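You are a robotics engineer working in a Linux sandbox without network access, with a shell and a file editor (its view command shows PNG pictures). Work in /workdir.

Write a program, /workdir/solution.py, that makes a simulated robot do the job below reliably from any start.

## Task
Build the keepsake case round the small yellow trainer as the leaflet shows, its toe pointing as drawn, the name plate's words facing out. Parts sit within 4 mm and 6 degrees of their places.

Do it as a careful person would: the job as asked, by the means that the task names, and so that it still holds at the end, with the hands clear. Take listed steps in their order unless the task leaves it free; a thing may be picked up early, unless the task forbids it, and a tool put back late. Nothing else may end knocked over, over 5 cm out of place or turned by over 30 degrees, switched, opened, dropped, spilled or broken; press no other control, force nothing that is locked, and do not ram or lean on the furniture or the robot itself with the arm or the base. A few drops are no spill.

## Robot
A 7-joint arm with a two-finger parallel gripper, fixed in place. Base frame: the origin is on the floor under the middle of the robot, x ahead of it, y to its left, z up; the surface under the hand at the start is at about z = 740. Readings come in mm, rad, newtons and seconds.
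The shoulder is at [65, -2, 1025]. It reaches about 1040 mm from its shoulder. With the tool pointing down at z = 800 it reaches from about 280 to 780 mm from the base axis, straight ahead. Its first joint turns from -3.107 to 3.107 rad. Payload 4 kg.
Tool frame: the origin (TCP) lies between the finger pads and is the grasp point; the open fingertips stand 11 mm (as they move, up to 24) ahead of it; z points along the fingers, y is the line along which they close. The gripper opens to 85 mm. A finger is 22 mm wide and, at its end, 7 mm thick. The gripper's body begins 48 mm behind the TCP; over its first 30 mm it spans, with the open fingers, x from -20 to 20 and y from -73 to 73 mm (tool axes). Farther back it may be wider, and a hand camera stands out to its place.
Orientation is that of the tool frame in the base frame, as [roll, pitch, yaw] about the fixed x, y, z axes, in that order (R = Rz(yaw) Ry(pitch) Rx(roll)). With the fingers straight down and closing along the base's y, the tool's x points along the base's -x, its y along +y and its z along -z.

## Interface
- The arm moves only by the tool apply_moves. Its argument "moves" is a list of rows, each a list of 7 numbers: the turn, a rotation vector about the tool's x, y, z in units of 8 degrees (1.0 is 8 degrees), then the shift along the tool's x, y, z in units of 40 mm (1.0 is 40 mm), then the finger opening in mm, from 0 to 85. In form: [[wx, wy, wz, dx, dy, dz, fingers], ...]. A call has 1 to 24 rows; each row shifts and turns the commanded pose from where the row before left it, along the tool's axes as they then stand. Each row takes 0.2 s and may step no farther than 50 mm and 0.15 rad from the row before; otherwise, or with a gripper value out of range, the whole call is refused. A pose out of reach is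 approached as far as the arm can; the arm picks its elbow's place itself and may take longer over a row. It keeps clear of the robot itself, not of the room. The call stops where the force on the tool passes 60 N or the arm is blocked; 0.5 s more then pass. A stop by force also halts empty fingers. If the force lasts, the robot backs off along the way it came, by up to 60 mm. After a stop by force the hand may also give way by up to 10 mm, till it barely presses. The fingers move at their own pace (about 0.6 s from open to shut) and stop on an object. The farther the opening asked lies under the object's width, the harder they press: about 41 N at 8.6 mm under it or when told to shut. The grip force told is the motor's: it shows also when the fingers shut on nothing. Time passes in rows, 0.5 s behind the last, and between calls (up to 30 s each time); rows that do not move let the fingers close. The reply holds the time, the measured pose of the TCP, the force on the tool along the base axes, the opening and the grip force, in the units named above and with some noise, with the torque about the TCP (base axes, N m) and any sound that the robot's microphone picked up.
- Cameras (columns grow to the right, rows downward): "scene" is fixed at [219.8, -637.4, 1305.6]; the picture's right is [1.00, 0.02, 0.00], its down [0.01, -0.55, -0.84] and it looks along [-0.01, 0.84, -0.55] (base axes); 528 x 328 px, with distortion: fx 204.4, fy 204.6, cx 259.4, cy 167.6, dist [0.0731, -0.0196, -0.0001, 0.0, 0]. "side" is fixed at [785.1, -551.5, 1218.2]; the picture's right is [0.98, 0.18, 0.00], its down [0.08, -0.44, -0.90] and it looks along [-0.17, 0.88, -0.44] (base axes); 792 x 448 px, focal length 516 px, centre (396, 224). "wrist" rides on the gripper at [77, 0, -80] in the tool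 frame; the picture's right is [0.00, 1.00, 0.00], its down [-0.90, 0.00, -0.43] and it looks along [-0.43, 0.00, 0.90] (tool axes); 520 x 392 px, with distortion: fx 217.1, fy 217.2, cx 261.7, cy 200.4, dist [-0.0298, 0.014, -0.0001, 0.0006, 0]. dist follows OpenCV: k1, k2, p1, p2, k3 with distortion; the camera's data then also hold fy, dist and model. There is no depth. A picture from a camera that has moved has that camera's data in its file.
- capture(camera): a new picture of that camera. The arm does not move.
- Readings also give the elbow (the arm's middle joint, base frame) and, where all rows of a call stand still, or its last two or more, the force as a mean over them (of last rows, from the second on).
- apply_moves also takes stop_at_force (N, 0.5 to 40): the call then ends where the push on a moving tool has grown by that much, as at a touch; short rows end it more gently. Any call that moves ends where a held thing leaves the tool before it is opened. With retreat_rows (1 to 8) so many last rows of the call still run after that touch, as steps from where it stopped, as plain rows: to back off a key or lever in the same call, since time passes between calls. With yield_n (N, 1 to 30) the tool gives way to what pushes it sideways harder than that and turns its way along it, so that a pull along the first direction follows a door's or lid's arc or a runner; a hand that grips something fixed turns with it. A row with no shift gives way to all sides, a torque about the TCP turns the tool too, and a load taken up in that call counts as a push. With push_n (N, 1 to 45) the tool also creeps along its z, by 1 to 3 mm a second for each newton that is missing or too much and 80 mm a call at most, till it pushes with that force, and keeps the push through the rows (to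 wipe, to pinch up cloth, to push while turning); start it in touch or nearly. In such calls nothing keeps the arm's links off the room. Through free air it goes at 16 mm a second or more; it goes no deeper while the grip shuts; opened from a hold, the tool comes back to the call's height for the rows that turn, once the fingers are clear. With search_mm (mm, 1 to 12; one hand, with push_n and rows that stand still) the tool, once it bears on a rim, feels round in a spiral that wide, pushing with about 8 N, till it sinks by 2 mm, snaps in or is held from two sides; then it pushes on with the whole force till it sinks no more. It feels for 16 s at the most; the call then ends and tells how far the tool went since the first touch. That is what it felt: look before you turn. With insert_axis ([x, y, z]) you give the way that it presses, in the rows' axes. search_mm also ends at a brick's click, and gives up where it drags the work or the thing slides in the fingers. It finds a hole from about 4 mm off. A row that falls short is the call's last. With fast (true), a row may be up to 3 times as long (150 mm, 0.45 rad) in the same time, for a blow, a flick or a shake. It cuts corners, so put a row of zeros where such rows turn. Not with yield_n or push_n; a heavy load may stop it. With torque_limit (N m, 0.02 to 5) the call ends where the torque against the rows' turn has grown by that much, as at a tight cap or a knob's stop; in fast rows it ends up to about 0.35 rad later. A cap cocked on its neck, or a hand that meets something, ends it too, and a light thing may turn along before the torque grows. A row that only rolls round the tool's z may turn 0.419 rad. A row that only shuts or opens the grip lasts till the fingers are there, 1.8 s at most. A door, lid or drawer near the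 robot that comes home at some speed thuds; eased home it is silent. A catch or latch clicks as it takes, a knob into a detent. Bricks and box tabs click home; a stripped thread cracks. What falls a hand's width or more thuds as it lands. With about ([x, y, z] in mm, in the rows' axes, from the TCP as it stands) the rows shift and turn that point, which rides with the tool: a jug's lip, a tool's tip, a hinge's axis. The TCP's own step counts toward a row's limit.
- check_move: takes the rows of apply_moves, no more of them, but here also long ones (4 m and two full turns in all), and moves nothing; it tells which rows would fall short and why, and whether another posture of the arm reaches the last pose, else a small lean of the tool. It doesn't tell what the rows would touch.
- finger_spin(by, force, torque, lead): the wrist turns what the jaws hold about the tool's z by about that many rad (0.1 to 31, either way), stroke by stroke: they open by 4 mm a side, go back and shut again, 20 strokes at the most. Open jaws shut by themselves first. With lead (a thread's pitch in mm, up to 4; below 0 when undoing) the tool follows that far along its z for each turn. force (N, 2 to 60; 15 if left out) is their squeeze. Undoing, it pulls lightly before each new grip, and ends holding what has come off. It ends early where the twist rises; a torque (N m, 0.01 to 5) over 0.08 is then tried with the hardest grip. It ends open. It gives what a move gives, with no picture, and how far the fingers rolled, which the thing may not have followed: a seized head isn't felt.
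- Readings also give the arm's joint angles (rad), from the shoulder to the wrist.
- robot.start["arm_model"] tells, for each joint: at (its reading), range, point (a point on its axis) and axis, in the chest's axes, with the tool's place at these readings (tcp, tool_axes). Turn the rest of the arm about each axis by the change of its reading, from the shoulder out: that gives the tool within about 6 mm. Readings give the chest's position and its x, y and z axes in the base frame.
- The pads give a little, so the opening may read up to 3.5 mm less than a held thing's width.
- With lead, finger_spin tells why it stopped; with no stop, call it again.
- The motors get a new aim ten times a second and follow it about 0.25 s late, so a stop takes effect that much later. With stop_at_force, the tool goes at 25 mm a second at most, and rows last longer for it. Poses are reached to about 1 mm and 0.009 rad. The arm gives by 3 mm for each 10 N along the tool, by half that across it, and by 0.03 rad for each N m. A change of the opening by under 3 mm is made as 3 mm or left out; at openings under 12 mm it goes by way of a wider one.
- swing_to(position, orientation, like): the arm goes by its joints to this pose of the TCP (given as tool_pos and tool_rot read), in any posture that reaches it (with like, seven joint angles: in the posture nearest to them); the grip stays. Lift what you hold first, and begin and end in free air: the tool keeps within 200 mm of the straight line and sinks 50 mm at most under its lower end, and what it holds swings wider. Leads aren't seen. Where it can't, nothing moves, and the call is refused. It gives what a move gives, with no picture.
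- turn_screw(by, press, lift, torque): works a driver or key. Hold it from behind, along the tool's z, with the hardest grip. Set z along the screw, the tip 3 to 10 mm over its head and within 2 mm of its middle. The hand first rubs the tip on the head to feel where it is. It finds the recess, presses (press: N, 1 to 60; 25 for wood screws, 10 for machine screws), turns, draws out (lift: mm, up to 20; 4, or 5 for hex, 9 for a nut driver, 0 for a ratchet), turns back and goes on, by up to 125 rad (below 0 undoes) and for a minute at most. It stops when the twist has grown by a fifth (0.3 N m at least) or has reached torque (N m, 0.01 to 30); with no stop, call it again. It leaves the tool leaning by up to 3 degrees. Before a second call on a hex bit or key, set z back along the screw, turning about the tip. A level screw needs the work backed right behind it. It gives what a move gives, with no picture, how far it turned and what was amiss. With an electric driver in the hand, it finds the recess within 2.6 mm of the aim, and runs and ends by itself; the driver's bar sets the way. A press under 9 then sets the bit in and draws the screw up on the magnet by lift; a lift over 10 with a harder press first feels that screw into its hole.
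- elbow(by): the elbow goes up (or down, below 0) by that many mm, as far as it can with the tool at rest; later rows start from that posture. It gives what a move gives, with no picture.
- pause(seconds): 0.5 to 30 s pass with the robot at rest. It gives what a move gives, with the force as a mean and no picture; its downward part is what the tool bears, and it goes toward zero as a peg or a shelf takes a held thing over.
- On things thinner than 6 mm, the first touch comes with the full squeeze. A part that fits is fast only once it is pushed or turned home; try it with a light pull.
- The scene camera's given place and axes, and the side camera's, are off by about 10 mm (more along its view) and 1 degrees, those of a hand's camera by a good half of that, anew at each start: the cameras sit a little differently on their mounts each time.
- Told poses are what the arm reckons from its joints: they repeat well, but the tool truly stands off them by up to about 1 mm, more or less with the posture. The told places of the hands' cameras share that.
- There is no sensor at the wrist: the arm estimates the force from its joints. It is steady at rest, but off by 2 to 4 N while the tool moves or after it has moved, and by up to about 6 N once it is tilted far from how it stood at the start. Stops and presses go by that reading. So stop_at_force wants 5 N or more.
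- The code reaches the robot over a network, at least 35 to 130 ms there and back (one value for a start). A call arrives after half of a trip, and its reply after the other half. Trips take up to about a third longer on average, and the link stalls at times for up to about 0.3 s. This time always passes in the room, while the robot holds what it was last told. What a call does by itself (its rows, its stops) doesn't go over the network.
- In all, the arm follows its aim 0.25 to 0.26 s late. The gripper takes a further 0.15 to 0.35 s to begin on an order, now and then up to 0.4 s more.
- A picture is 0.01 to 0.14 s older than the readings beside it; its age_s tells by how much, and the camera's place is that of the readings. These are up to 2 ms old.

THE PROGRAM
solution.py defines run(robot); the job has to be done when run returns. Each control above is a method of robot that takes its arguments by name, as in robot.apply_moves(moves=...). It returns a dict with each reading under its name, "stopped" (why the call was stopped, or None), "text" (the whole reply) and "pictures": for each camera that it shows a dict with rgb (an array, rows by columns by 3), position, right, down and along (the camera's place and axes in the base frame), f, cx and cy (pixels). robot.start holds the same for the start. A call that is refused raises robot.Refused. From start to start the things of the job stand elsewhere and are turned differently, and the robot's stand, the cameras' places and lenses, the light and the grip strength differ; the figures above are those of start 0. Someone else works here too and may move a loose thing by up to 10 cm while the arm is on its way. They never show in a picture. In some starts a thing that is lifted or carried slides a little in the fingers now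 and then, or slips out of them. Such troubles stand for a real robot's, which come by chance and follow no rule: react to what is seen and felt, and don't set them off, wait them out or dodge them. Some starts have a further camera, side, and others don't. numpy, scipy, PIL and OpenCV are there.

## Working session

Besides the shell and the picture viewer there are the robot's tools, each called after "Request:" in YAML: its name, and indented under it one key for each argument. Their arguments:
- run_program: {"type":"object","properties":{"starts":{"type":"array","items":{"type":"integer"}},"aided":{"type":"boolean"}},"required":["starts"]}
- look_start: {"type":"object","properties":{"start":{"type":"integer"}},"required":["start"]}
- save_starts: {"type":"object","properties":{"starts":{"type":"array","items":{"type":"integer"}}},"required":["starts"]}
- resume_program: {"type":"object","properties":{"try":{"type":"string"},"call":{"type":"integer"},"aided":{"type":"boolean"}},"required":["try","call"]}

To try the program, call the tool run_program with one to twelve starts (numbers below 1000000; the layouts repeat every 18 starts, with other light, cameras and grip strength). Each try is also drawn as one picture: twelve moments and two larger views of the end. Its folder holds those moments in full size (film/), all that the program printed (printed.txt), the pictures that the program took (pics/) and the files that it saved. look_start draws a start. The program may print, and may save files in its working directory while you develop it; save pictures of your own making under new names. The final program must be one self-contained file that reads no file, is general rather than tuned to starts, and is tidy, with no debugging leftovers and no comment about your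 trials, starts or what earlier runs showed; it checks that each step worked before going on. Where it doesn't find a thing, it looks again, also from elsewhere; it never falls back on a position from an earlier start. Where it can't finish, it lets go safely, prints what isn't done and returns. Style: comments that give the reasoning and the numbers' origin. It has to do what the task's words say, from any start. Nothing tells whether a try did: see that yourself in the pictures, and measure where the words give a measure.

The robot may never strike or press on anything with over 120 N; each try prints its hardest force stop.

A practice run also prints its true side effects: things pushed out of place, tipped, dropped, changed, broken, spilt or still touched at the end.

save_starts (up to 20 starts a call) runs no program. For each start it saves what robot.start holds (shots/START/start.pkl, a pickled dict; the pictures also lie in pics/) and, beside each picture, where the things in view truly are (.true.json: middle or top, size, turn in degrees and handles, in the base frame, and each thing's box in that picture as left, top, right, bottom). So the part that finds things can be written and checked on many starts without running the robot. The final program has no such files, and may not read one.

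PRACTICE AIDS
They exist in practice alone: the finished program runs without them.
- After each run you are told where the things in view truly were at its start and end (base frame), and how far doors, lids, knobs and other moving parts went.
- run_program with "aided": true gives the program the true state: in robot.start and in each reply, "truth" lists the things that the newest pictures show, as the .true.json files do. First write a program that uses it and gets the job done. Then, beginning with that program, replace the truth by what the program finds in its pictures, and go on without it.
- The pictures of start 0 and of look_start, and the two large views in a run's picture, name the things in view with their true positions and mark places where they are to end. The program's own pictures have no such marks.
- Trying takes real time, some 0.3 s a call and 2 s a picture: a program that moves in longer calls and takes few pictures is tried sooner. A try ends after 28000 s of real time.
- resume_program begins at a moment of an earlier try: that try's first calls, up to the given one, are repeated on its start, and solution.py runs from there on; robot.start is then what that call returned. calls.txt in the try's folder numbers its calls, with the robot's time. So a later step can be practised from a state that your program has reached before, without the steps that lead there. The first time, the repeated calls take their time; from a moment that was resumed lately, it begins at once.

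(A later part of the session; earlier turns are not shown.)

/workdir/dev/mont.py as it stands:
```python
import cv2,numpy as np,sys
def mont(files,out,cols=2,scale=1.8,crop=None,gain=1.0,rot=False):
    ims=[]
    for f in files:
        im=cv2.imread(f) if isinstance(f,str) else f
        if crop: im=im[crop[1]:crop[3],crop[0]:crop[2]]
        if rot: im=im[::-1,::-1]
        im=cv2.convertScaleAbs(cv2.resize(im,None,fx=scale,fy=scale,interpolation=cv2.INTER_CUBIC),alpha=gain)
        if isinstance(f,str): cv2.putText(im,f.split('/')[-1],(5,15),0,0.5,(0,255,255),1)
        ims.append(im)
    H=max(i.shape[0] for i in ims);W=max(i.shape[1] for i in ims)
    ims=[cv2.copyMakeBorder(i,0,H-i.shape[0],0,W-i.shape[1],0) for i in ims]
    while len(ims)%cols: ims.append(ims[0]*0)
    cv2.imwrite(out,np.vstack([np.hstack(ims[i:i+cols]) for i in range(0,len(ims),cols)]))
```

View /workdir/pics/a.png

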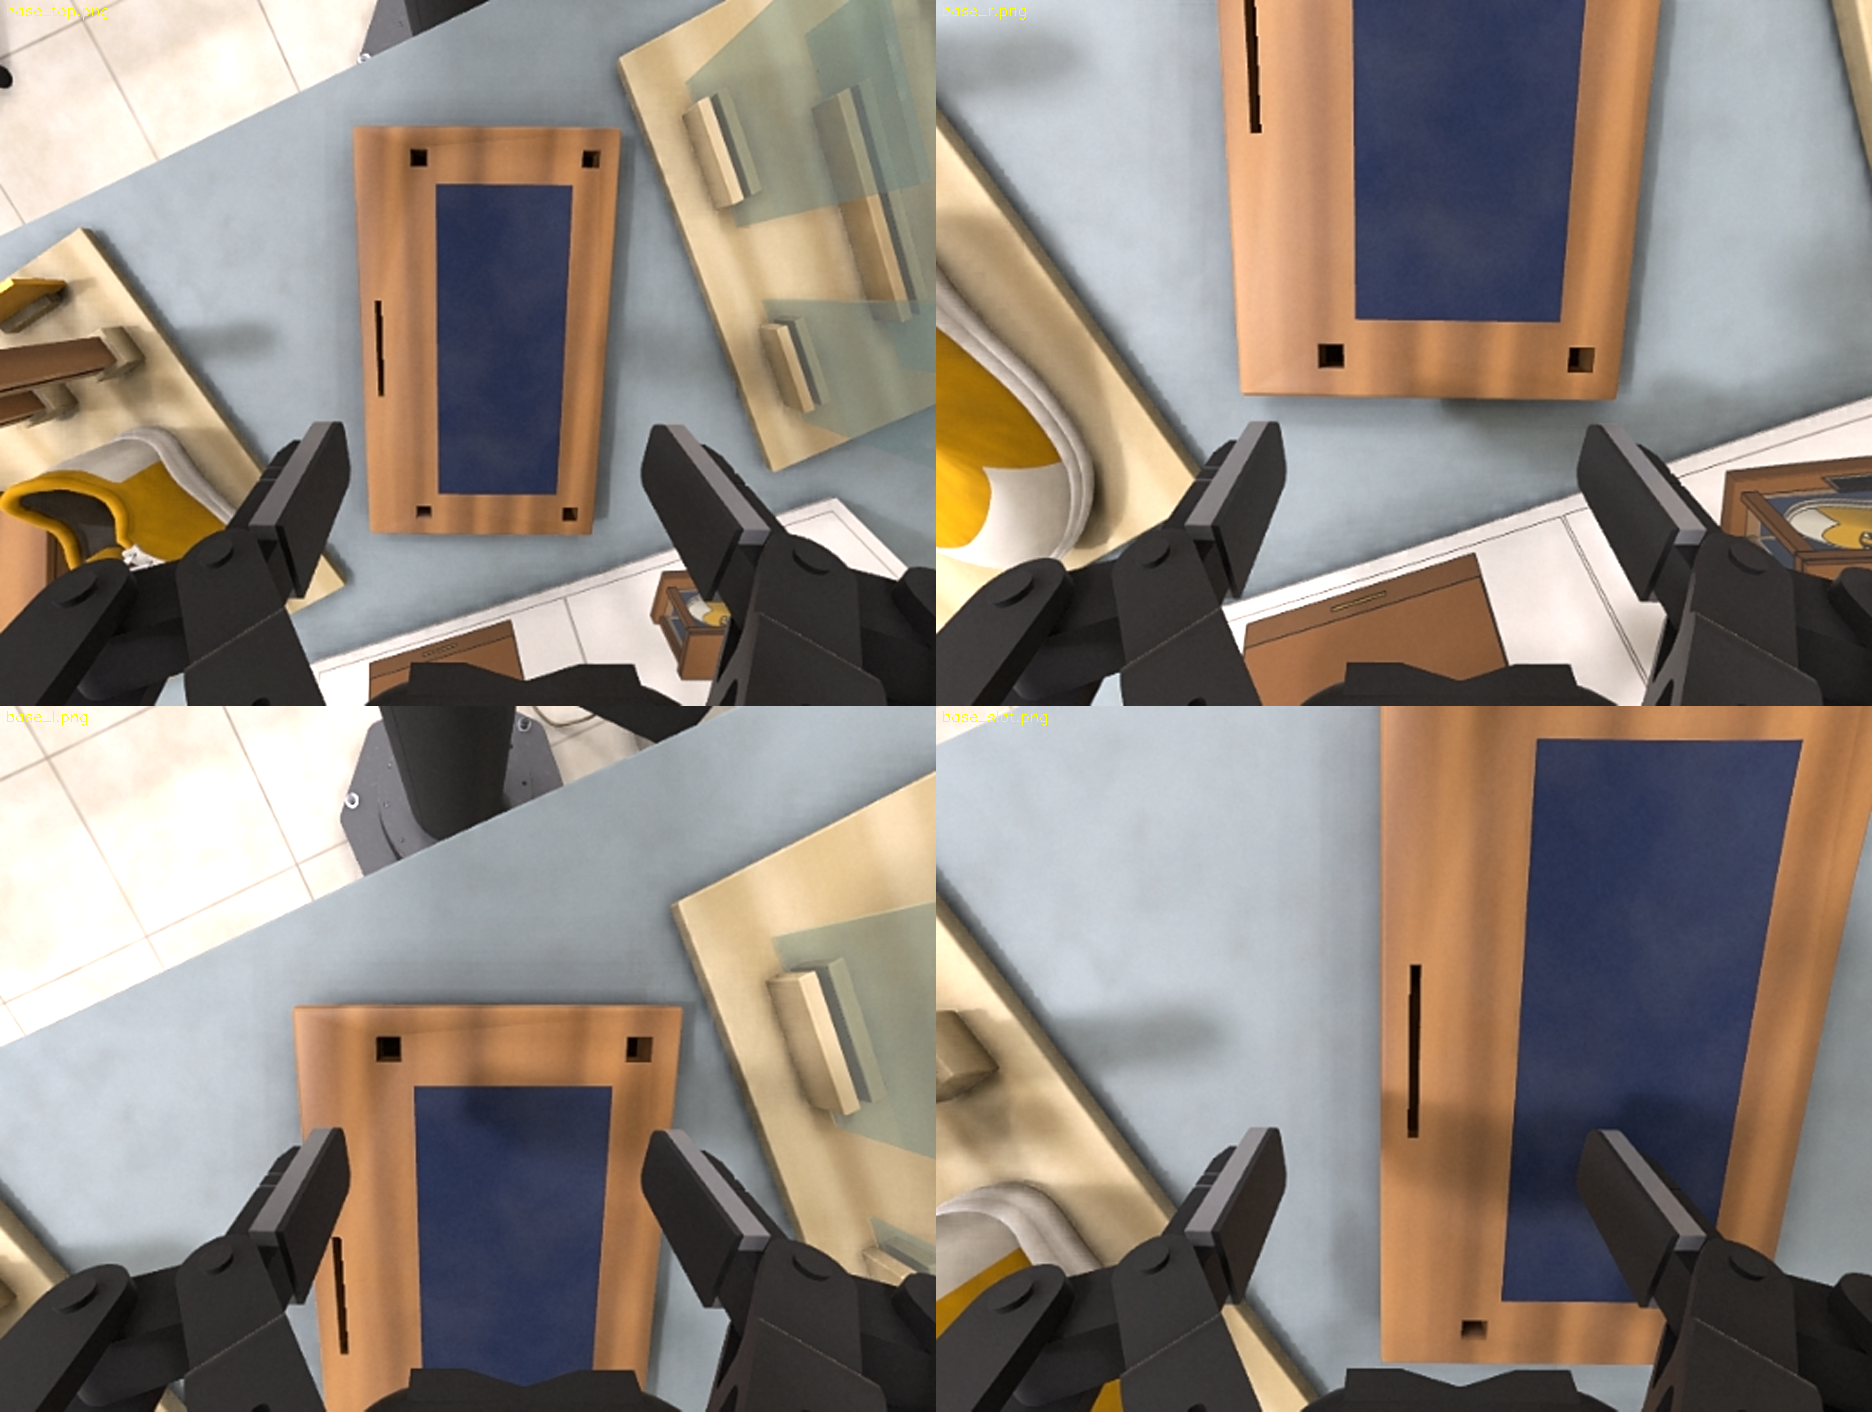

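View /workdir/pics/b.png

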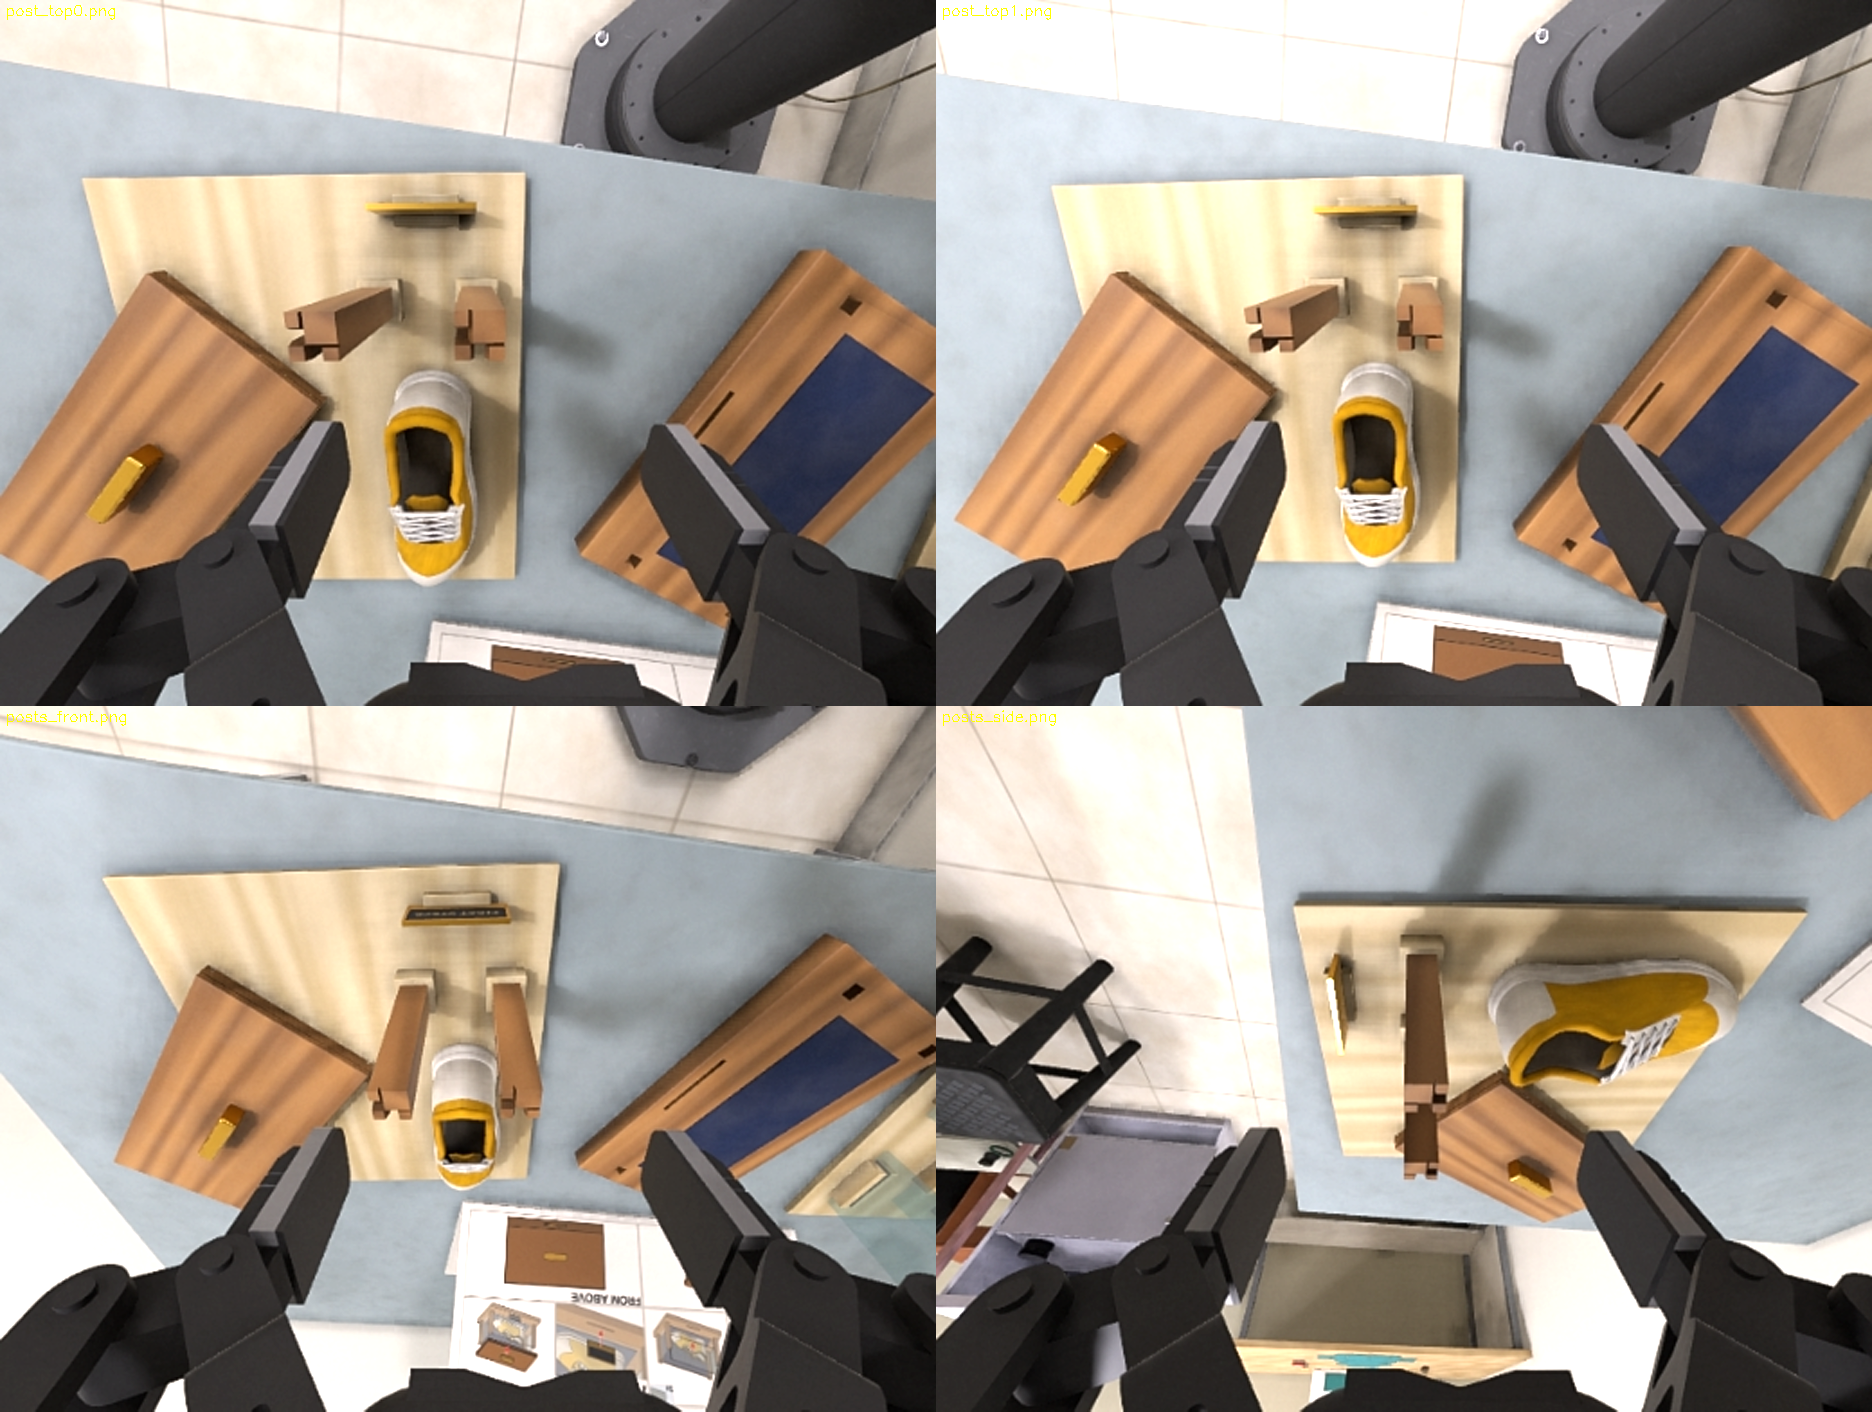

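View /workdir/pics/c.png

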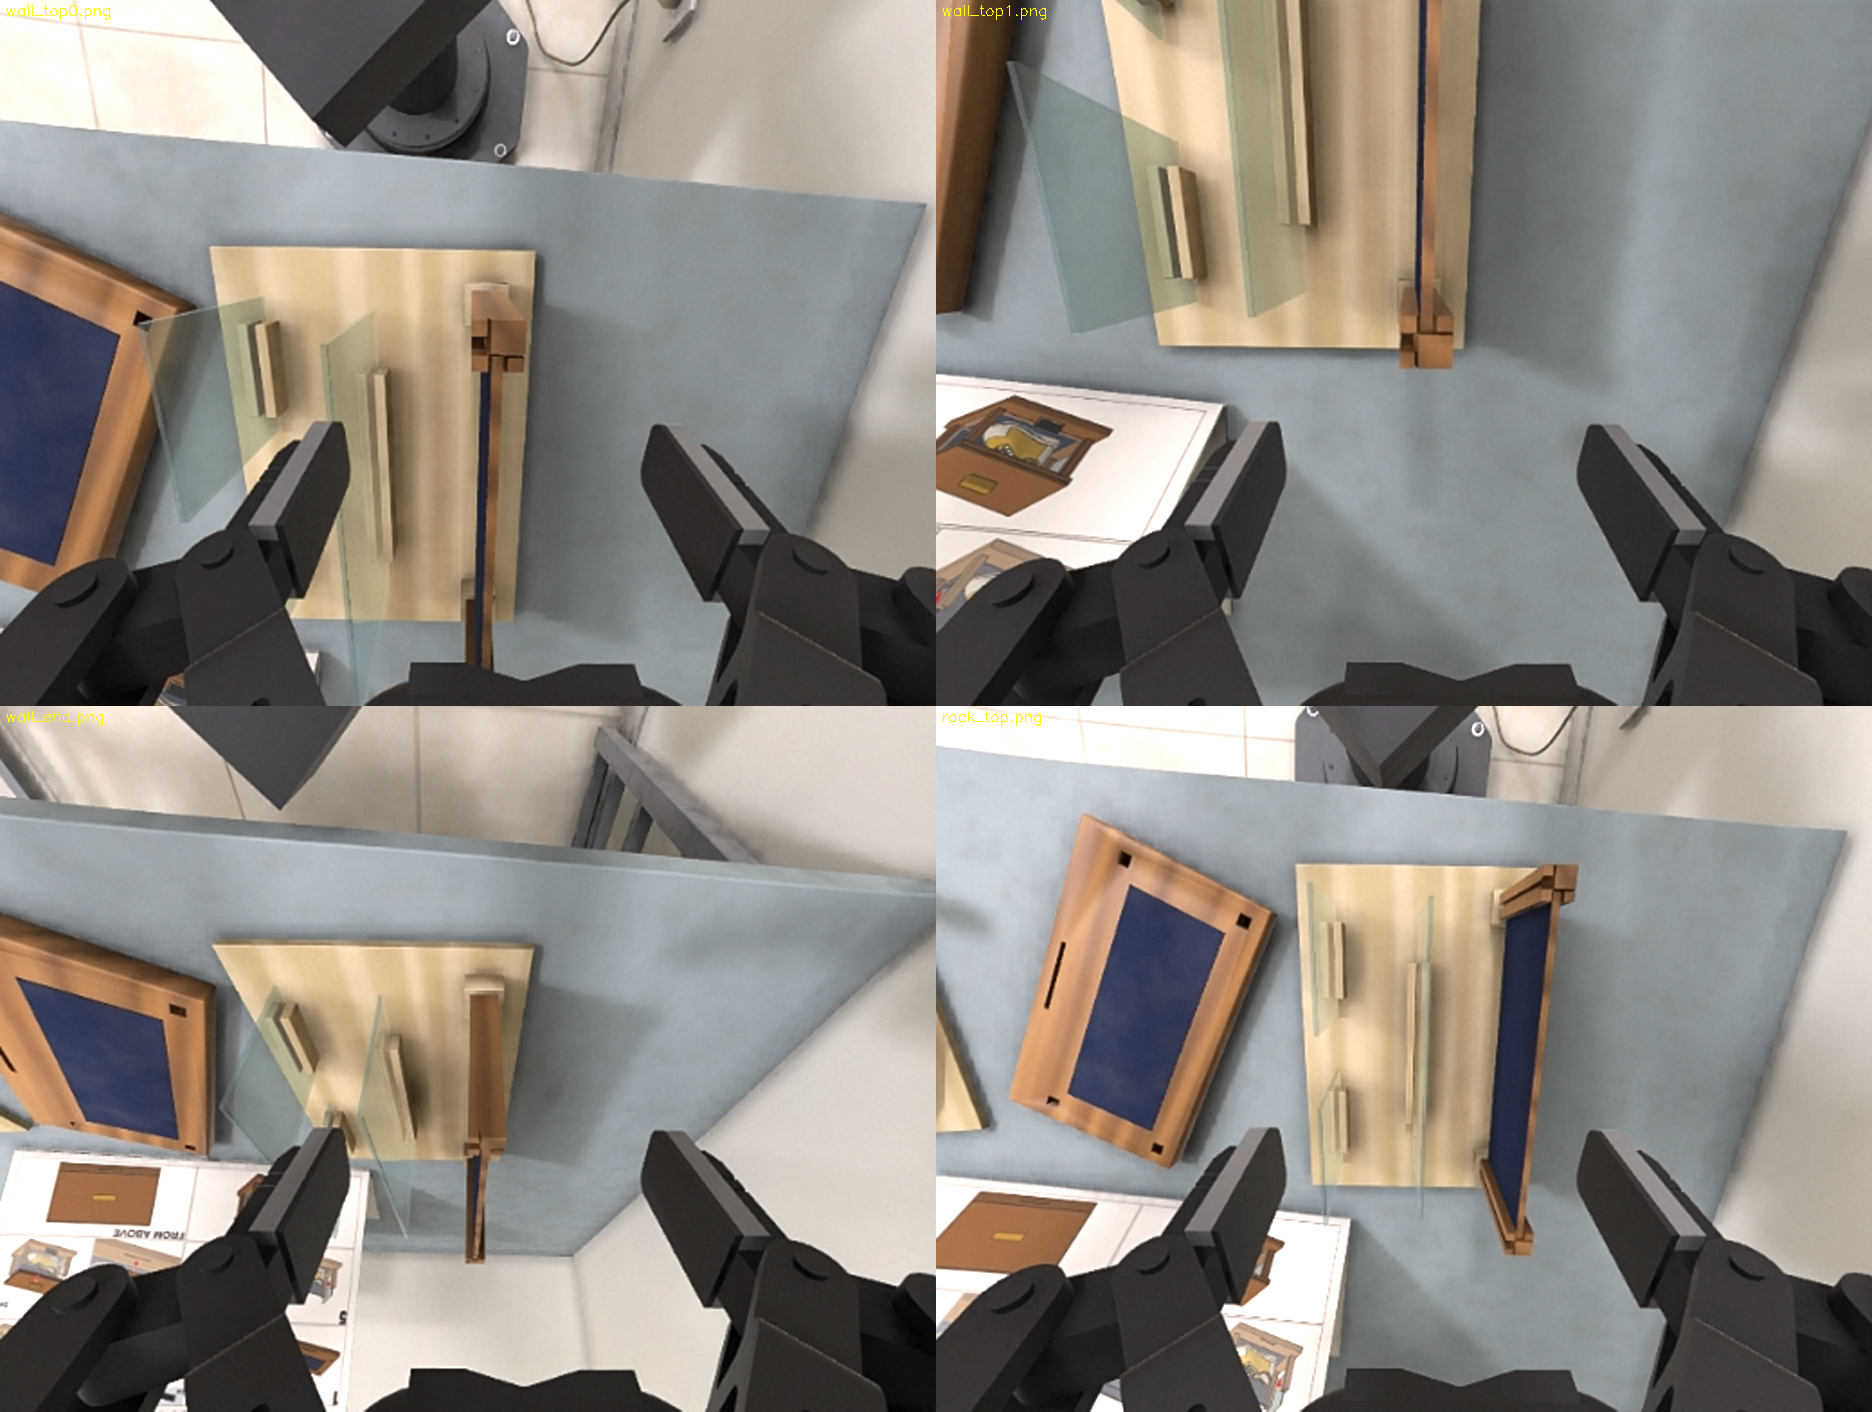

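```bash
cd /workdir; cat > dev/motion.py <<'EOF'
import numpy as np, cv2, pickle
from scipy.spatial.transform import Rotation as Rot

def rot_of(r): return Rot.from_euler('xyz', r['tool_rot']).as_matrix()
def rv(w): return Rot.from_rotvec(w).as_matrix()
def down(yaw, lean=0.0):
    a=np.radians(yaw)
    x=np.array([np.cos(a),np.sin(a),0]); z=np.array([0,0,-1.]); y=np.cross(z,x)
    return np.column_stack([x,y,z])@rv([0,-np.radians(lean),0])
class Kin:
    def __init__(s,start):
        m=start['arm_model']; C=np.array(start['chest axes']).T; o=np.array(start['chest position'])
        s.q0=np.array(m['at']); s.lim=np.array(m['range'])
        s.pt=np.array(m['point'])@C.T+o; s.ax=np.array(m['axis'])@C.T; s.ax/=np.linalg.norm(s.ax,axis=1)[:,None]
        s.tcp=C@np.array(m['tcp'])+o; s.R0=rot_of(start)
    def fk(s,q):
        R=np.eye(3); t=np.zeros(3); P=[];A=[]
        for i in range(7):
            p=R@s.pt[i]+t; a=R@s.ax[i]; P.append(p);A.append(a)
            Q=cv2.Rodrigues(a*(q[i]-s.q0[i]))[0]; R=Q@R; t=Q@(t-p)+p
        p=R@s.tcp+t; A=np.array(A);P=np.array(P)
        return p,R@s.R0,np.vstack([np.cross(A,p-P).T/300,A.T])
    def ik(s,p,R,q3=0.0):
        az=np.arctan2(p[1],p[0]-60); h=np.arctan2(R[0,1],-R[1,1])
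        q=np.array([az,0.7,q3,1.3,0,1.15,(h-az+np.pi)%(2*np.pi)-np.pi])
        free=[0,1,3,4,5,6]
        for _ in range(60):
            pp,RR,J=s.fk(q); e=np.r_[(p-pp)/300,cv2.Rodrigues(R@RR.T)[0].ravel()]
            J=J[:,free]; d=J.T@np.linalg.solve(J@J.T+1e-3*np.eye(6),e)
            q[free]+=d*min(1,0.4/max(abs(d).max(),1e-9))
            if abs(e).max()<1e-4: break
        q[6]=(q[6]+np.pi)%(2*np.pi)-np.pi
        return q,abs(e).max()
class Arm:
    def __init__(s,robot):
        s.r=robot; s.last=robot.start; s.grip=85; s.kin=Kin(robot.start) if 'arm_model' in robot.start else None
    @property
    def p(s): return np.array(s.last['tool_pos'],float)
    @property
    def R(s): return rot_of(s.last)
    def rows(s,p,R,p0=None,R0=None,step=40,turn=0.14):
        p0=s.p if p0 is None else p0; R0=s.R if R0 is None else R0
        w=Rot.from_matrix(R0.T@R).as_rotvec(); d=np.array(p)-p0
        n=int(max(1,np.ceil(np.linalg.norm(d)/step),np.ceil(np.linalg.norm(w)/turn)))
        out=[]
        for i in range(n):
            Ri=R0@Rot.from_rotvec(w*i/n).as_matrix()
            out.append([*(np.degrees(w/n)/8),*(Ri.T@d/n/40),s.grip])
        return [[float(v) for v in r] for r in out]
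    def rep(s,tag,p,R):
        print(tag,'t=%.1f'%s.last['clock'],'err',np.round(s.p-p,1),np.degrees(Rot.from_matrix(s.R@R.T).as_rotvec()).round(2),s.last['stopped'],np.round(s.last['joint angles'],2),s.last['wrist_force'])
    def go(s,p,R,step=40,**k):
        rows=s.rows(p,R,step=step)
        for i in range(0,len(rows),24):
            s.last=s.r.apply_moves(moves=rows[i:i+24],**k)
        s.rep('go',p,R)
        return s.last
    def swing(s,p,R):
        p=np.array(p,float)
        for q3 in (0,0.3,-0.3,0.6,-0.6):
            q,e=s.kin.ik(p,R,q3)
            if e<1e-3 and abs(q[6])<2.95: break
        s.last=s.r.swing_to(position=[float(v) for v in p],orientation=[float(v) for v in Rot.from_matrix(R).as_euler('xyz')],like=[float(v) for v in q])
        s.rep('swing %s'%np.round(q,2),p,R)
EOF
cat dev/motion.py > solution.py; cat >> solution.py <<'EOF'
def run(robot):
    a=Arm(robot)
    T={}
    for t in robot.start['truth']: T.setdefault(t['name'],[]).append(t)
    b=T['oak case base'][0]; c=np.array(b['centre'])
    p=c+[0,0,200]; R=down(110)
    a.swing(p,R)
    print(a.last['text'])
    for i in range(3):
        a.last=robot.pause(seconds=0.5); a.rep('pause',p,R)
    for i in range(3):
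        a.last=robot.apply_moves(moves=[[0,0,0,0,0,0,85]]); a.rep('zero',p,R)
    for i in range(3): a.go(p,R)
    for i in range(4):
        p=p+[0.3,0,0]; a.go(p,R)
    for d in ([0,0,-60],[50,0,0],[0,50,0],[-50,-50,0]):
        p=p+d; a.go(p,R)
        a.last=robot.pause(seconds=1); a.rep('pause',p,R)
        a.go(p,R);a.go(p,R)
    for i in range(3):
        p=p+[0,0,-20]; a.go(p,R,step=4)
    p=p+[0,0,60]; a.go(p,R)
    log={}
    n=0
    for z,hs in ((900,(110,170,240,300,0,60)),(1020,(60,330,240,150))):
        for h in hs:
            a.swing([c[0],c[1],z],down(h))
            a.last=robot.pause(seconds=0.5)
            log[f'cal{n}']=robot.capture(camera='wrist'); n+=1
    print(log['cal0']['text'],log['cal0'].keys())
    pickle.dump(log,open('log.pkl','wb'))
EOF
```

```text
(no output)
```

Request:
run_program:
  starts: [1]
  aided: true

```text
start 1: the program ran to its end; ended at 109 s after 64 calls; force stops 0; side effects: none; picture: runs/004_start1/film.png
truly, at the start (base frame, mm): oak case base middle [448.0, 219.0, 750.0], turned 22.0 degrees; case back wall middle [228.0, 447.0, 809.0], turned 49.0 degrees; grooved post middle [543.0, -5.0, 809.0], turned -37.0 degrees; grooved post middle [591.0, -41.0, 809.0], turned -37.0 degrees; small yellow trainer middle [646.0, 81.0, 785.0], turned 53.0 degrees; short pane middle [286.0, 303.0, 799.0], turned 49.0 degrees; short pane middle [378.0, 408.0, 799.0], turned 49.0 degrees; long pane middle [279.0, 402.0, 799.0], turned 49.0 degrees; name plate middle [535.0, -65.0, 764.0], turned -37.0 degrees; oak case lid middle [805.0, -52.0, 767.0], turned 11.0 degrees; pane rack middle [281.0, 400.0, 753.0], turned -41.0 degrees; leaflet middle [665.0, 410.0, 873.0], turned -47.0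 degrees; case lid board middle [672.0, -8.0, 752.0], turned -37.0 degrees
truly, at the end (base frame, mm): oak case base middle [448.0, 219.0, 750.0], turned 22.0 degrees; case back wall middle [228.0, 447.0, 809.0], turned 49.0 degrees; grooved post middle [543.0, -5.0, 809.0], turned -37.0 degrees; grooved post middle [591.0, -41.0, 809.0], turned -37.0 degrees; small yellow trainer middle [646.0, 81.0, 785.0], turned 53.0 degrees; short pane middle [286.0, 303.0, 799.0], turned 49.0 degrees; short pane middle [378.0, 408.0, 799.0], turned 49.0 degrees; long pane middle [279.0, 402.0, 799.0], turned 49.0 degrees; name plate middle [535.0, -65.0, 764.0], turned -37.0 degrees; oak case lid middle [805.0, -52.0, 767.0], turned 11.0 degrees; leaflet middle [665.0, 410.0, 873.0], turned -47.0 degrees; pane rack middle [281.0, 400.0, 753.0], turned -41.0 degrees; case lid board middle [672.0, -8.0, 752.0], turned -37.0 degrees
, 0.7]
pause t=30.9 err [-0.3  0.2  0.4] [-0.11 -0.38 -0.39] None [ 0.49  0.49 -0.04  1.75  0.03  0.9   1.38] [0.3, -1.3, 0.2]
go t=31.7 err [-0.   0.5  0.1] [0.08 0.13 0.24] None [ 0.48  0.5  -0.04  1.74  0.02  0.9   1.39] [-0.7, 0.3, -0.4]
go t=32.5 err [-0.   0.3 -0.3] [-0.02  0.21  0.12] None [ 0.48  0.5  -0.04  1.74  0.02  0.9   1.39] [-0.7, -0.4, -0.1]
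go t=34.2 err [ 0.1 -0.4  0.5] [-0.09 -0.25 -0.39] None [ 0.48  0.52 -0.04  1.77  0.03  0.84  1.38] [-0.2, -1.1, 0.5]
go t=36.0 err [-0.  -0.2 -0.4] [ 0.34 -0.28  0.06] None [ 0.48  0.56 -0.04  1.8   0.03  0.78  1.39] [0.2, -1.3, -0.5]
go t=37.6 err [-0.1  0.1 -0.2] [-0.    0.34  0.12] None [ 0.48  0.6  -0.04  1.81  0.04  0.74  1.38] [1.0, -1.5, -0.1]
go t=38.7 err [-0.2  0.   1.3] [ 0.14 -0.05  0.12] None [ 0.49  0.49 -0.02  1.74  0.01  0.9   1.4 ] [-0.5, -0.5, 0.2]
swing [0.51 0.48 0.   1.74 0.   0.93 1.41] t=39.6 err [0.2 0.1 0. ] [0.12 0.01 0.12] None [ 0.49  0.48 -0.03  1.73  0.01  0.93  1.4 ] [-0.9, -0.4, -1.6]
swing [0.51 0.48 0.   1.74 0.   0.93 2.46] t=44.6 err [0.5 0.  0.1] [ 0.22  0.08 -0.12] None [ 0.46  0.48 -0.07  1.73  0.04  0.93  2.42] [-0.2, -1.3, -0.4]
swing [ 0.51  0.48  0.    1.74 -0.    0.93 -2.61] t=61.0 err [0.5 0.3 0.3] [ 0.05 -0.14 -0.21] None [ 0.54  0.48  0.04  1.74 -0.02  0.93 -2.59] [-0.2, -1.1, 0.2]
swing [ 0.51  0.48  0.    1.74 -0.    0.93 -1.56] t=66.1 err [-0.2  0.2  0.1] [0.08 0.09 0.01] None [ 0.5   0.48 -0.01  1.74  0.01  0.93 -1.57] [-0.5, -1.5, -0.3]
swing [ 0.51  0.48  0.    1.74  0.    0.93 -0.51] t=71.1 err [ 0.2 -0.1  0.4] [-0.09  0.11 -0.11] None [ 0.51  0.48 -0.    1.73  0.    0.93 -0.52] [0.1, -0.1, 0.2]
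swing [0.51 0.48 0.   1.74 0.   0.93 0.54] t=76.2 err [ 0.1 -0.2  0.3] [-0.17  0.06 -0.01] None [ 0.49  0.48 -0.02  1.73  0.02  0.93  0.52] [0.5, -0.6, 0.1]
swing [0.51 0.35 0.   1.51 0.   1.28 0.54] t=79.2 err [ 0.2 -0.5  0.2] [-0.12  0.03 -0.07] None [ 0.48  0.35 -0.04  1.51  0.01  1.28  0.52] [-0.7, -1.0, -0.8]
swing [ 0.51  0.35  0.    1.51  0.    1.28 -1.04] t=85.8 err [-0.1 -0.1  0.2] [-0.08  0.05  0.26] None [ 0.52  0.35  0.01  1.51 -0.    1.28 -1.03] [-1.0, -0.9, 0.5]
swing [ 0.51  0.35  0.    1.51 -0.    1.28 -2.61] t=92.4 err [-0.4  0.3  0.2] [-0.1  -0.18  0.19] None [ 0.52  0.35  0.01  1.51 -0.    1.28 -2.6 ] [0.3, -2.2, 0.1]
swing [0.51 0.35 0.   1.51 0.   1.28 2.11] t=108.0 err [0.7 0.  0.1] [ 0.14  0.05 -0.17] None [ 0.47  0.35 -0.05  1.51  0.02  1.28  2.09] [-0.6, -0.1, -0.1]
taken dict_keys(['stopped', 'text', 'taken', 'truth', 'pictures'])
```

```bash
cd /workdir; head -62 runs/004_start1/printed.txt | cut -c1-170
```

```text
swing [0.51 0.41 0.   1.66 0.   1.07 1.41] t=3.9 err [ 0.   0.4 -0.3] [ 0.18 -0.15  0.18] None [ 0.48  0.42 -0.04  1.66  0.02  1.07  1.39] [-1.0, -0.1, 0.1]
clock: 3.9
tool_pos: [448.0, 219.4, 949.7]
tool_rot: [3.138, -0.002, 1.923]
wrist_force: [-1.0, -0.1, 0.1]
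ft_torque: [0.07, -0.39, -0.12]
finger_gap: 85.0
finger_force: 0.1
joint angles: [0.48, 0.415, -0.044, 1.656, 0.019, 1.066, 1.393]
elbow: [213.0, 73.2, 1410.0]
chest position: [0.1, 0.0, 1024.9]
chest axes: [[1.0, 0.0, 0.0], [0.0, 1.0, 0.0], [0.0, 0.0, 1.0]]
pause t=5.0 err [ 0.   0.3 -0.3] [ 0.18 -0.15  0.18] None [ 0.48  0.41 -0.04  1.66  0.02  1.07  1.39] [-0.8, 0.0, -0.1]
pause t=6.1 err [ 0.   0.3 -0.3] [ 0.18 -0.15  0.18] None [ 0.48  0.41 -0.04  1.66  0.02  1.07  1.39] [-0.9, -0.3, -0.1]
pause t=7.2 err [ 0.   0.3 -0.3] [ 0.18 -0.15  0.18] None [ 0.48  0.41 -0.04  1.66  0.02  1.07  1.39] [-0.8, -0.2, -0.2]
zero t=8.0 err [ 0.   0.3 -0.3] [ 0.18 -0.15  0.18] None [ 0.48  0.41 -0.04  1.66  0.02  1.07  1.39] [-0.8, -0.2, -0.1]
zero t=8.8 err [ 0.   0.2 -0.3] [ 0.18 -0.15  0.18] None [ 0.48  0.41 -0.04  1.66  0.02  1.07  1.39] [-0.8, -0.2, 0.0]
zero t=9.6 err [ 0.   0.3 -0.3] [ 0.18 -0.15  0.18] None [ 0.48  0.41 -0.04  1.66  0.02  1.07  1.39] [-0.7, -0.1, 0.0]
go t=10.4 err [-0.5 -0.7  0.1] [-0.35 -0.03 -0.34] None [ 0.48  0.42 -0.04  1.65  0.02  1.08  1.38] [1.0, -0.5, 0.8]
go t=11.3 err [-0.1  0.5  0.2] [0.2  0.29 0.18] None [ 0.48  0.42 -0.05  1.65  0.01  1.08  1.4 ] [0.1, -1.8, 0.1]
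go t=12.1 err [ 0.8 -0.1 -0.3] [ 0.14 -0.05  0.18] None [ 0.48  0.42 -0.04  1.66  0.02  1.07  1.4 ] [1.6, 0.2, 0.0]
go t=12.9 err [-0.3 -0.1  0.8] [-0.17 -0.03 -0.34] None [ 0.48  0.42 -0.04  1.65  0.02  1.08  1.38] [-0.1, -0.1, 0.9]
go t=13.7 err [-0.4  0.4 -0.6] [-0.15 -0.09  0.29] None [ 0.48  0.42 -0.04  1.65  0.02  1.07  1.39] [-0.6, -0.9, -0.3]
go t=14.6 err [ 0.4 -0.1  0.1] [ 0.27 -0.24 -0.16] None [ 0.48  0.42 -0.04  1.66  0.02  1.07  1.39] [0.2, -0.9, 0.1]
go t=15.4 err [0.2 0.1 0.5] [-0.02  0.39 -0.22] None [ 0.48  0.42 -0.04  1.64  0.02  1.08  1.39] [0.2, -1.0, -0.1]
go t=16.4 err [-0.  -0.4 -0.6] [-0.13 -0.14  0.29] None [ 0.48  0.5  -0.05  1.75  0.04  0.9   1.38] [0.0, -0.8, 1.1]
pause t=18.0 err [-0.2 -0.4 -0.5] [-0.13 -0.14  0.29] None [ 0.48  0.5  -0.05  1.75  0.04  0.9   1.38] [0.5, -1.6, 0.6]
go t=18.9 err [0.2 0.7 0.3] [ 0.04  0.23 -0.22] None [ 0.47  0.5  -0.05  1.74  0.03  0.91  1.38] [-1.1, -1.5, 0.3]
go t=19.7 err [ 0.2  0.  -0.2] [-0.03  0.09  0.01] None [ 0.47  0.5  -0.05  1.74  0.03  0.9   1.38] [-1.4, -1.6, 0.6]
go t=20.7 err [ 0.1 -0.9 -0.2] [-0.06 -0.18  0.12] None [ 0.45  0.58 -0.02  1.59  0.02  0.97  1.45] [-0.4, -0.4, 0.7]
pause t=22.3 err [-0.1 -0.8  0. ] [-0.11 -0.38  0.07] None [ 0.45  0.58 -0.02  1.59  0.02  0.96  1.45] [-0.5, -0.4, 0.8]
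go t=23.2 err [0.2 0.1 0.1] [0.04 0.23 0.07] None [ 0.44  0.58 -0.02  1.58  0.01  0.98  1.45] [0.3, -1.9, -0.3]
go t=24.0 err [0.1 0.  0. ] [0.04 0.23 0.07] None [ 0.44  0.58 -0.02  1.58  0.01  0.98  1.45] [0.2, -1.8, -0.3]
go t=25.0 err [-0.5  0.2 -0.3] [-0.2  -0.29  0.07] None [ 0.54  0.63 -0.02  1.5   0.02  1.01  1.35] [-0.5, -0.8, -0.6]
pause t=26.6 err [-0.6  0.2 -0.2] [-0.11 -0.38  0.07] None [ 0.53  0.63 -0.03  1.5   0.02  1.01  1.35] [-0.5, -0.4, -0.4]
go t=27.4 err [ 0.7 -0.3  0. ] [0.08 0.12 0.07] None [ 0.53  0.63 -0.03  1.49  0.02  1.02  1.36] [-0.9, 0.2, 0.3]
go t=28.2 err [-0.6  0.  -0.4] [0.04 0.23 0.07] None [ 0.53  0.63 -0.03  1.49  0.02  1.02  1.36] [-0.1, -0.1, 0.3]
go t=29.3 err [-0.2  0.3  0.7] [ 0.06 -0.5  -0.39] None [ 0.49  0.49 -0.04  1.75  0.03  0.89  1.38] [0.2, -1.6, 0.7]
pause t=30.9 err [-0.3  0.2  0.4] [-0.11 -0.38 -0.39] None [ 0.49  0.49 -0.04  1.75  0.03  0.9   1.38] [0.3, -1.3, 0.2]
go t=31.7 err [-0.   0.5  0.1] [0.08 0.13 0.24] None [ 0.48  0.5  -0.04  1.74  0.02  0.9   1.39] [-0.7, 0.3, -0.4]
go t=32.5 err [-0.   0.3 -0.3] [-0.02  0.21  0.12] None [ 0.48  0.5  -0.04  1.74  0.02  0.9   1.39] [-0.7, -0.4, -0.1]
go t=34.2 err [ 0.1 -0.4  0.5] [-0.09 -0.25 -0.39] None [ 0.48  0.52 -0.04  1.77  0.03  0.84  1.38] [-0.2, -1.1, 0.5]
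go t=36.0 err [-0.  -0.2 -0.4] [ 0.34 -0.28  0.06] None [ 0.48  0.56 -0.04  1.8   0.03  0.78  1.39] [0.2, -1.3, -0.5]
go t=37.6 err [-0.1  0.1 -0.2] [-0.    0.34  0.12] None [ 0.48  0.6  -0.04  1.81  0.04  0.74  1.38] [1.0, -1.5, -0.1]
go t=38.7 err [-0.2  0.   1.3] [ 0.14 -0.05  0.12] None [ 0.49  0.49 -0.02  1.74  0.01  0.9   1.4 ] [-0.5, -0.5, 0.2]
swing [0.51 0.48 0.   1.74 0.   0.93 1.41] t=39.6 err [0.2 0.1 0. ] [0.12 0.01 0.12] None [ 0.49  0.48 -0.03  1.73  0.01  0.93  1.4 ] [-0.9, -0.4, -1.6]
swing [0.51 0.48 0.   1.74 0.   0.93 2.46] t=44.6 err [0.5 0.  0.1] [ 0.22  0.08 -0.12] None [ 0.46  0.48 -0.07  1.73  0.04  0.93  2.42] [-0.2, -1.3, -0.4]
swing [ 0.51  0.48  0.    1.74 -0.    0.93 -2.61] t=61.0 err [0.5 0.3 0.3] [ 0.05 -0.14 -0.21] None [ 0.54  0.48  0.04  1.74 -0.02  0.93 -2.59] [-0.2, -1.1, 0.2]
swing [ 0.51  0.48  0.    1.74 -0.    0.93 -1.56] t=66.1 err [-0.2  0.2  0.1] [0.08 0.09 0.01] None [ 0.5   0.48 -0.01  1.74  0.01  0.93 -1.57] [-0.5, -1.5, -0.3]
swing [ 0.51  0.48  0.    1.74  0.    0.93 -0.51] t=71.1 err [ 0.2 -0.1  0.4] [-0.09  0.11 -0.11] None [ 0.51  0.48 -0.    1.73  0.    0.93 -0.52] [0.1, -0.1, 0.2]
swing [0.51 0.48 0.   1.74 0.   0.93 0.54] t=76.2 err [ 0.1 -0.2  0.3] [-0.17  0.06 -0.01] None [ 0.49  0.48 -0.02  1.73  0.02  0.93  0.52] [0.5, -0.6, 0.1]
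swing [0.51 0.35 0.   1.51 0.   1.28 0.54] t=79.2 err [ 0.2 -0.5  0.2] [-0.12  0.03 -0.07] None [ 0.48  0.35 -0.04  1.51  0.01  1.28  0.52] [-0.7, -1.0, -0.8]
swing [ 0.51  0.35  0.    1.51  0.    1.28 -1.04] t=85.8 err [-0.1 -0.1  0.2] [-0.08  0.05  0.26] None [ 0.52  0.35  0.01  1.51 -0.    1.28 -1.03] [-1.0, -0.9, 0.5]
swing [ 0.51  0.35  0.    1.51 -0.    1.28 -2.61] t=92.4 err [-0.4  0.3  0.2] [-0.1  -0.18  0.19] None [ 0.52  0.35  0.01  1.51 -0.    1.28 -2.6 ] [0.3, -2.2, 0.1]
swing [0.51 0.35 0.   1.51 0.   1.28 2.11] t=108.0 err [0.7 0.  0.1] [ 0.14  0.05 -0.17] None [ 0.47  0.35 -0.05  1.51  0.02  1.28  2.09] [-0.6, -0.1, -0.1]
taken dict_keys(['stopped', 'text', 'taken', 'truth', 'pictures'])
```

```bash
cd /workdir; cat > dev/vis0.py <<'EOF'
import numpy as np, cv2, pickle
from scipy.optimize import least_squares
from scipy.ndimage import map_coordinates
def rv(w): return cv2.Rodrigues(np.asarray(w,float))[0]
def Rz(a): return rv([0,0,a])
class V:
    def __init__(s,pic):
        s.rgb=pic['rgb']; s.c=np.array(pic['position'],float); R=np.column_stack([pic['right'],pic['down'],pic['along']])
        u,_,vt=np.linalg.svd(R); s.R=u@vt
        s.K=np.array([pic['f'],pic.get('fy',pic['f']),pic['cx'],pic['cy']]); s.d=np.array(pic.get('dist',[0]*5),float)
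        s.img=s.rgb.astype(np.float32)
    def pose(s,m,e=np.zeros(6)):
        return s.c+s.R@m[:3]+e[:3], rv(e[3:])@s.R@rv(m[3:6])
    def proj(s,X,m,e=np.zeros(6),dk=np.zeros(3)):
        c,R=s.pose(m,e); P=(X-c)@R; x=P[...,0]/P[...,2]; y=P[...,1]/P[...,2]
        k1,k2,p1,p2,k3=s.d; r=x*x+y*y; g=1+(k1+dk[1])*r+(k2+dk[2])*r*r+k3*r**3
        xd=x*g+2*p1*x*y+p2*(r+2*x*x); yd=y*g+p1*(r+2*y*y)+2*p2*x*y
        return np.stack([xd*s.K[0]*(1+dk[0])+s.K[2],yd*s.K[1]*(1+dk[0])+s.K[3]],-1)
    def ortho(s,m,o,ex,ey,xr,yr,res,e=np.zeros(6)):
        xs=np.arange(xr[0],xr[1]+1e-6,res); ys=np.arange(yr[1],yr[0]-1e-6,-res)
        X=o+xs[None,:,None]*ex+ys[:,None,None]*ey
        uv=s.proj(X,m,e).astype(np.float32)
        return cv2.remap(s.rgb,uv[...,0],uv[...,1],cv2.INTER_CUBIC)
def edge_find(v,uv,n,w):
    t=np.stack([-n[:,1],n[:,0]],1); ds=np.arange(-w-1,w+1.01,0.25)
    prof=0
    for a in (-1,0,1):
        P=(uv[:,None]+ds[None,:,None]*n[:,None]+a*t[:,None]).astype(np.float32)
        prof=prof+cv2.remap(v.img,P[...,0],P[...,1],cv2.INTER_CUBIC)/3
    g=np.linalg.norm(prof[:,6:]-prof[:,:-6],axis=2); dd=ds[3:-3]
    k=g[:,1:-1].argmax(1)+1; i=np.arange(len(uv))
    a,b,c=g[i,k-1],g[i,k],g[i,k+1]; ok=(b>=a)&(b>=c)&(b>12)
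    off=dd[k]+0.25*0.5*(a-c)/np.minimum(a-2*b+c,-1e-6)
    return off,ok,b
EOF
cat > dev/cal0.py <<'EOF'
import sys; sys.path.append('dev')
from vis0 import *
from mont import mont
log=pickle.load(open('runs/004_start1/log.pkl','rb'))
vs=[V(r['pictures']['wrist']) for r in log.values()]
l3=pickle.load(open('runs/003_start1/log.pkl','rb'))
vs+=[V(l3[k]['pictures']['wrist']) for k in 'base_top base_r base_l base_slot'.split()]
a=np.radians(22); ims=[]
for v in vs[::2][:6]:
    ims.append(v.ortho(np.zeros(6),np.array([448,219,760.]),Rz(a)[:,0],Rz(a)[:,1],(-150,150),(-100,100),0.5)[...,::-1].copy())
mont(ims,'pics/a.png',cols=3,scale=1)
EOF
python3 dev/cal0.py; python3 -c "
import pickle
for s in range(0,18,3):
    p=pickle.load(open(f'shots/{s}/start.pkl','rb'))['pictures']['wrist']; print(p['f'],p['fy'],p['cx'],p['cy'],p['dist'])"
```

```text
217.1 217.2 261.7 200.4 [-0.0298  0.014  -0.0001  0.0006  0.    ]
217.1 217.2 261.7 200.4 [-0.0298  0.014  -0.0001  0.0006  0.    ]
217.1 217.2 261.7 200.4 [-0.0298  0.014  -0.0001  0.0006  0.    ]
217.1 217.2 261.7 200.4 [-0.0298  0.014  -0.0001  0.0006  0.    ]
217.1 217.2 261.7 200.4 [-0.0298  0.014  -0.0001  0.0006  0.    ]
217.1 217.2 261.7 200.4 [-0.0298  0.014  -0.0001  0.0006  0.    ]
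```

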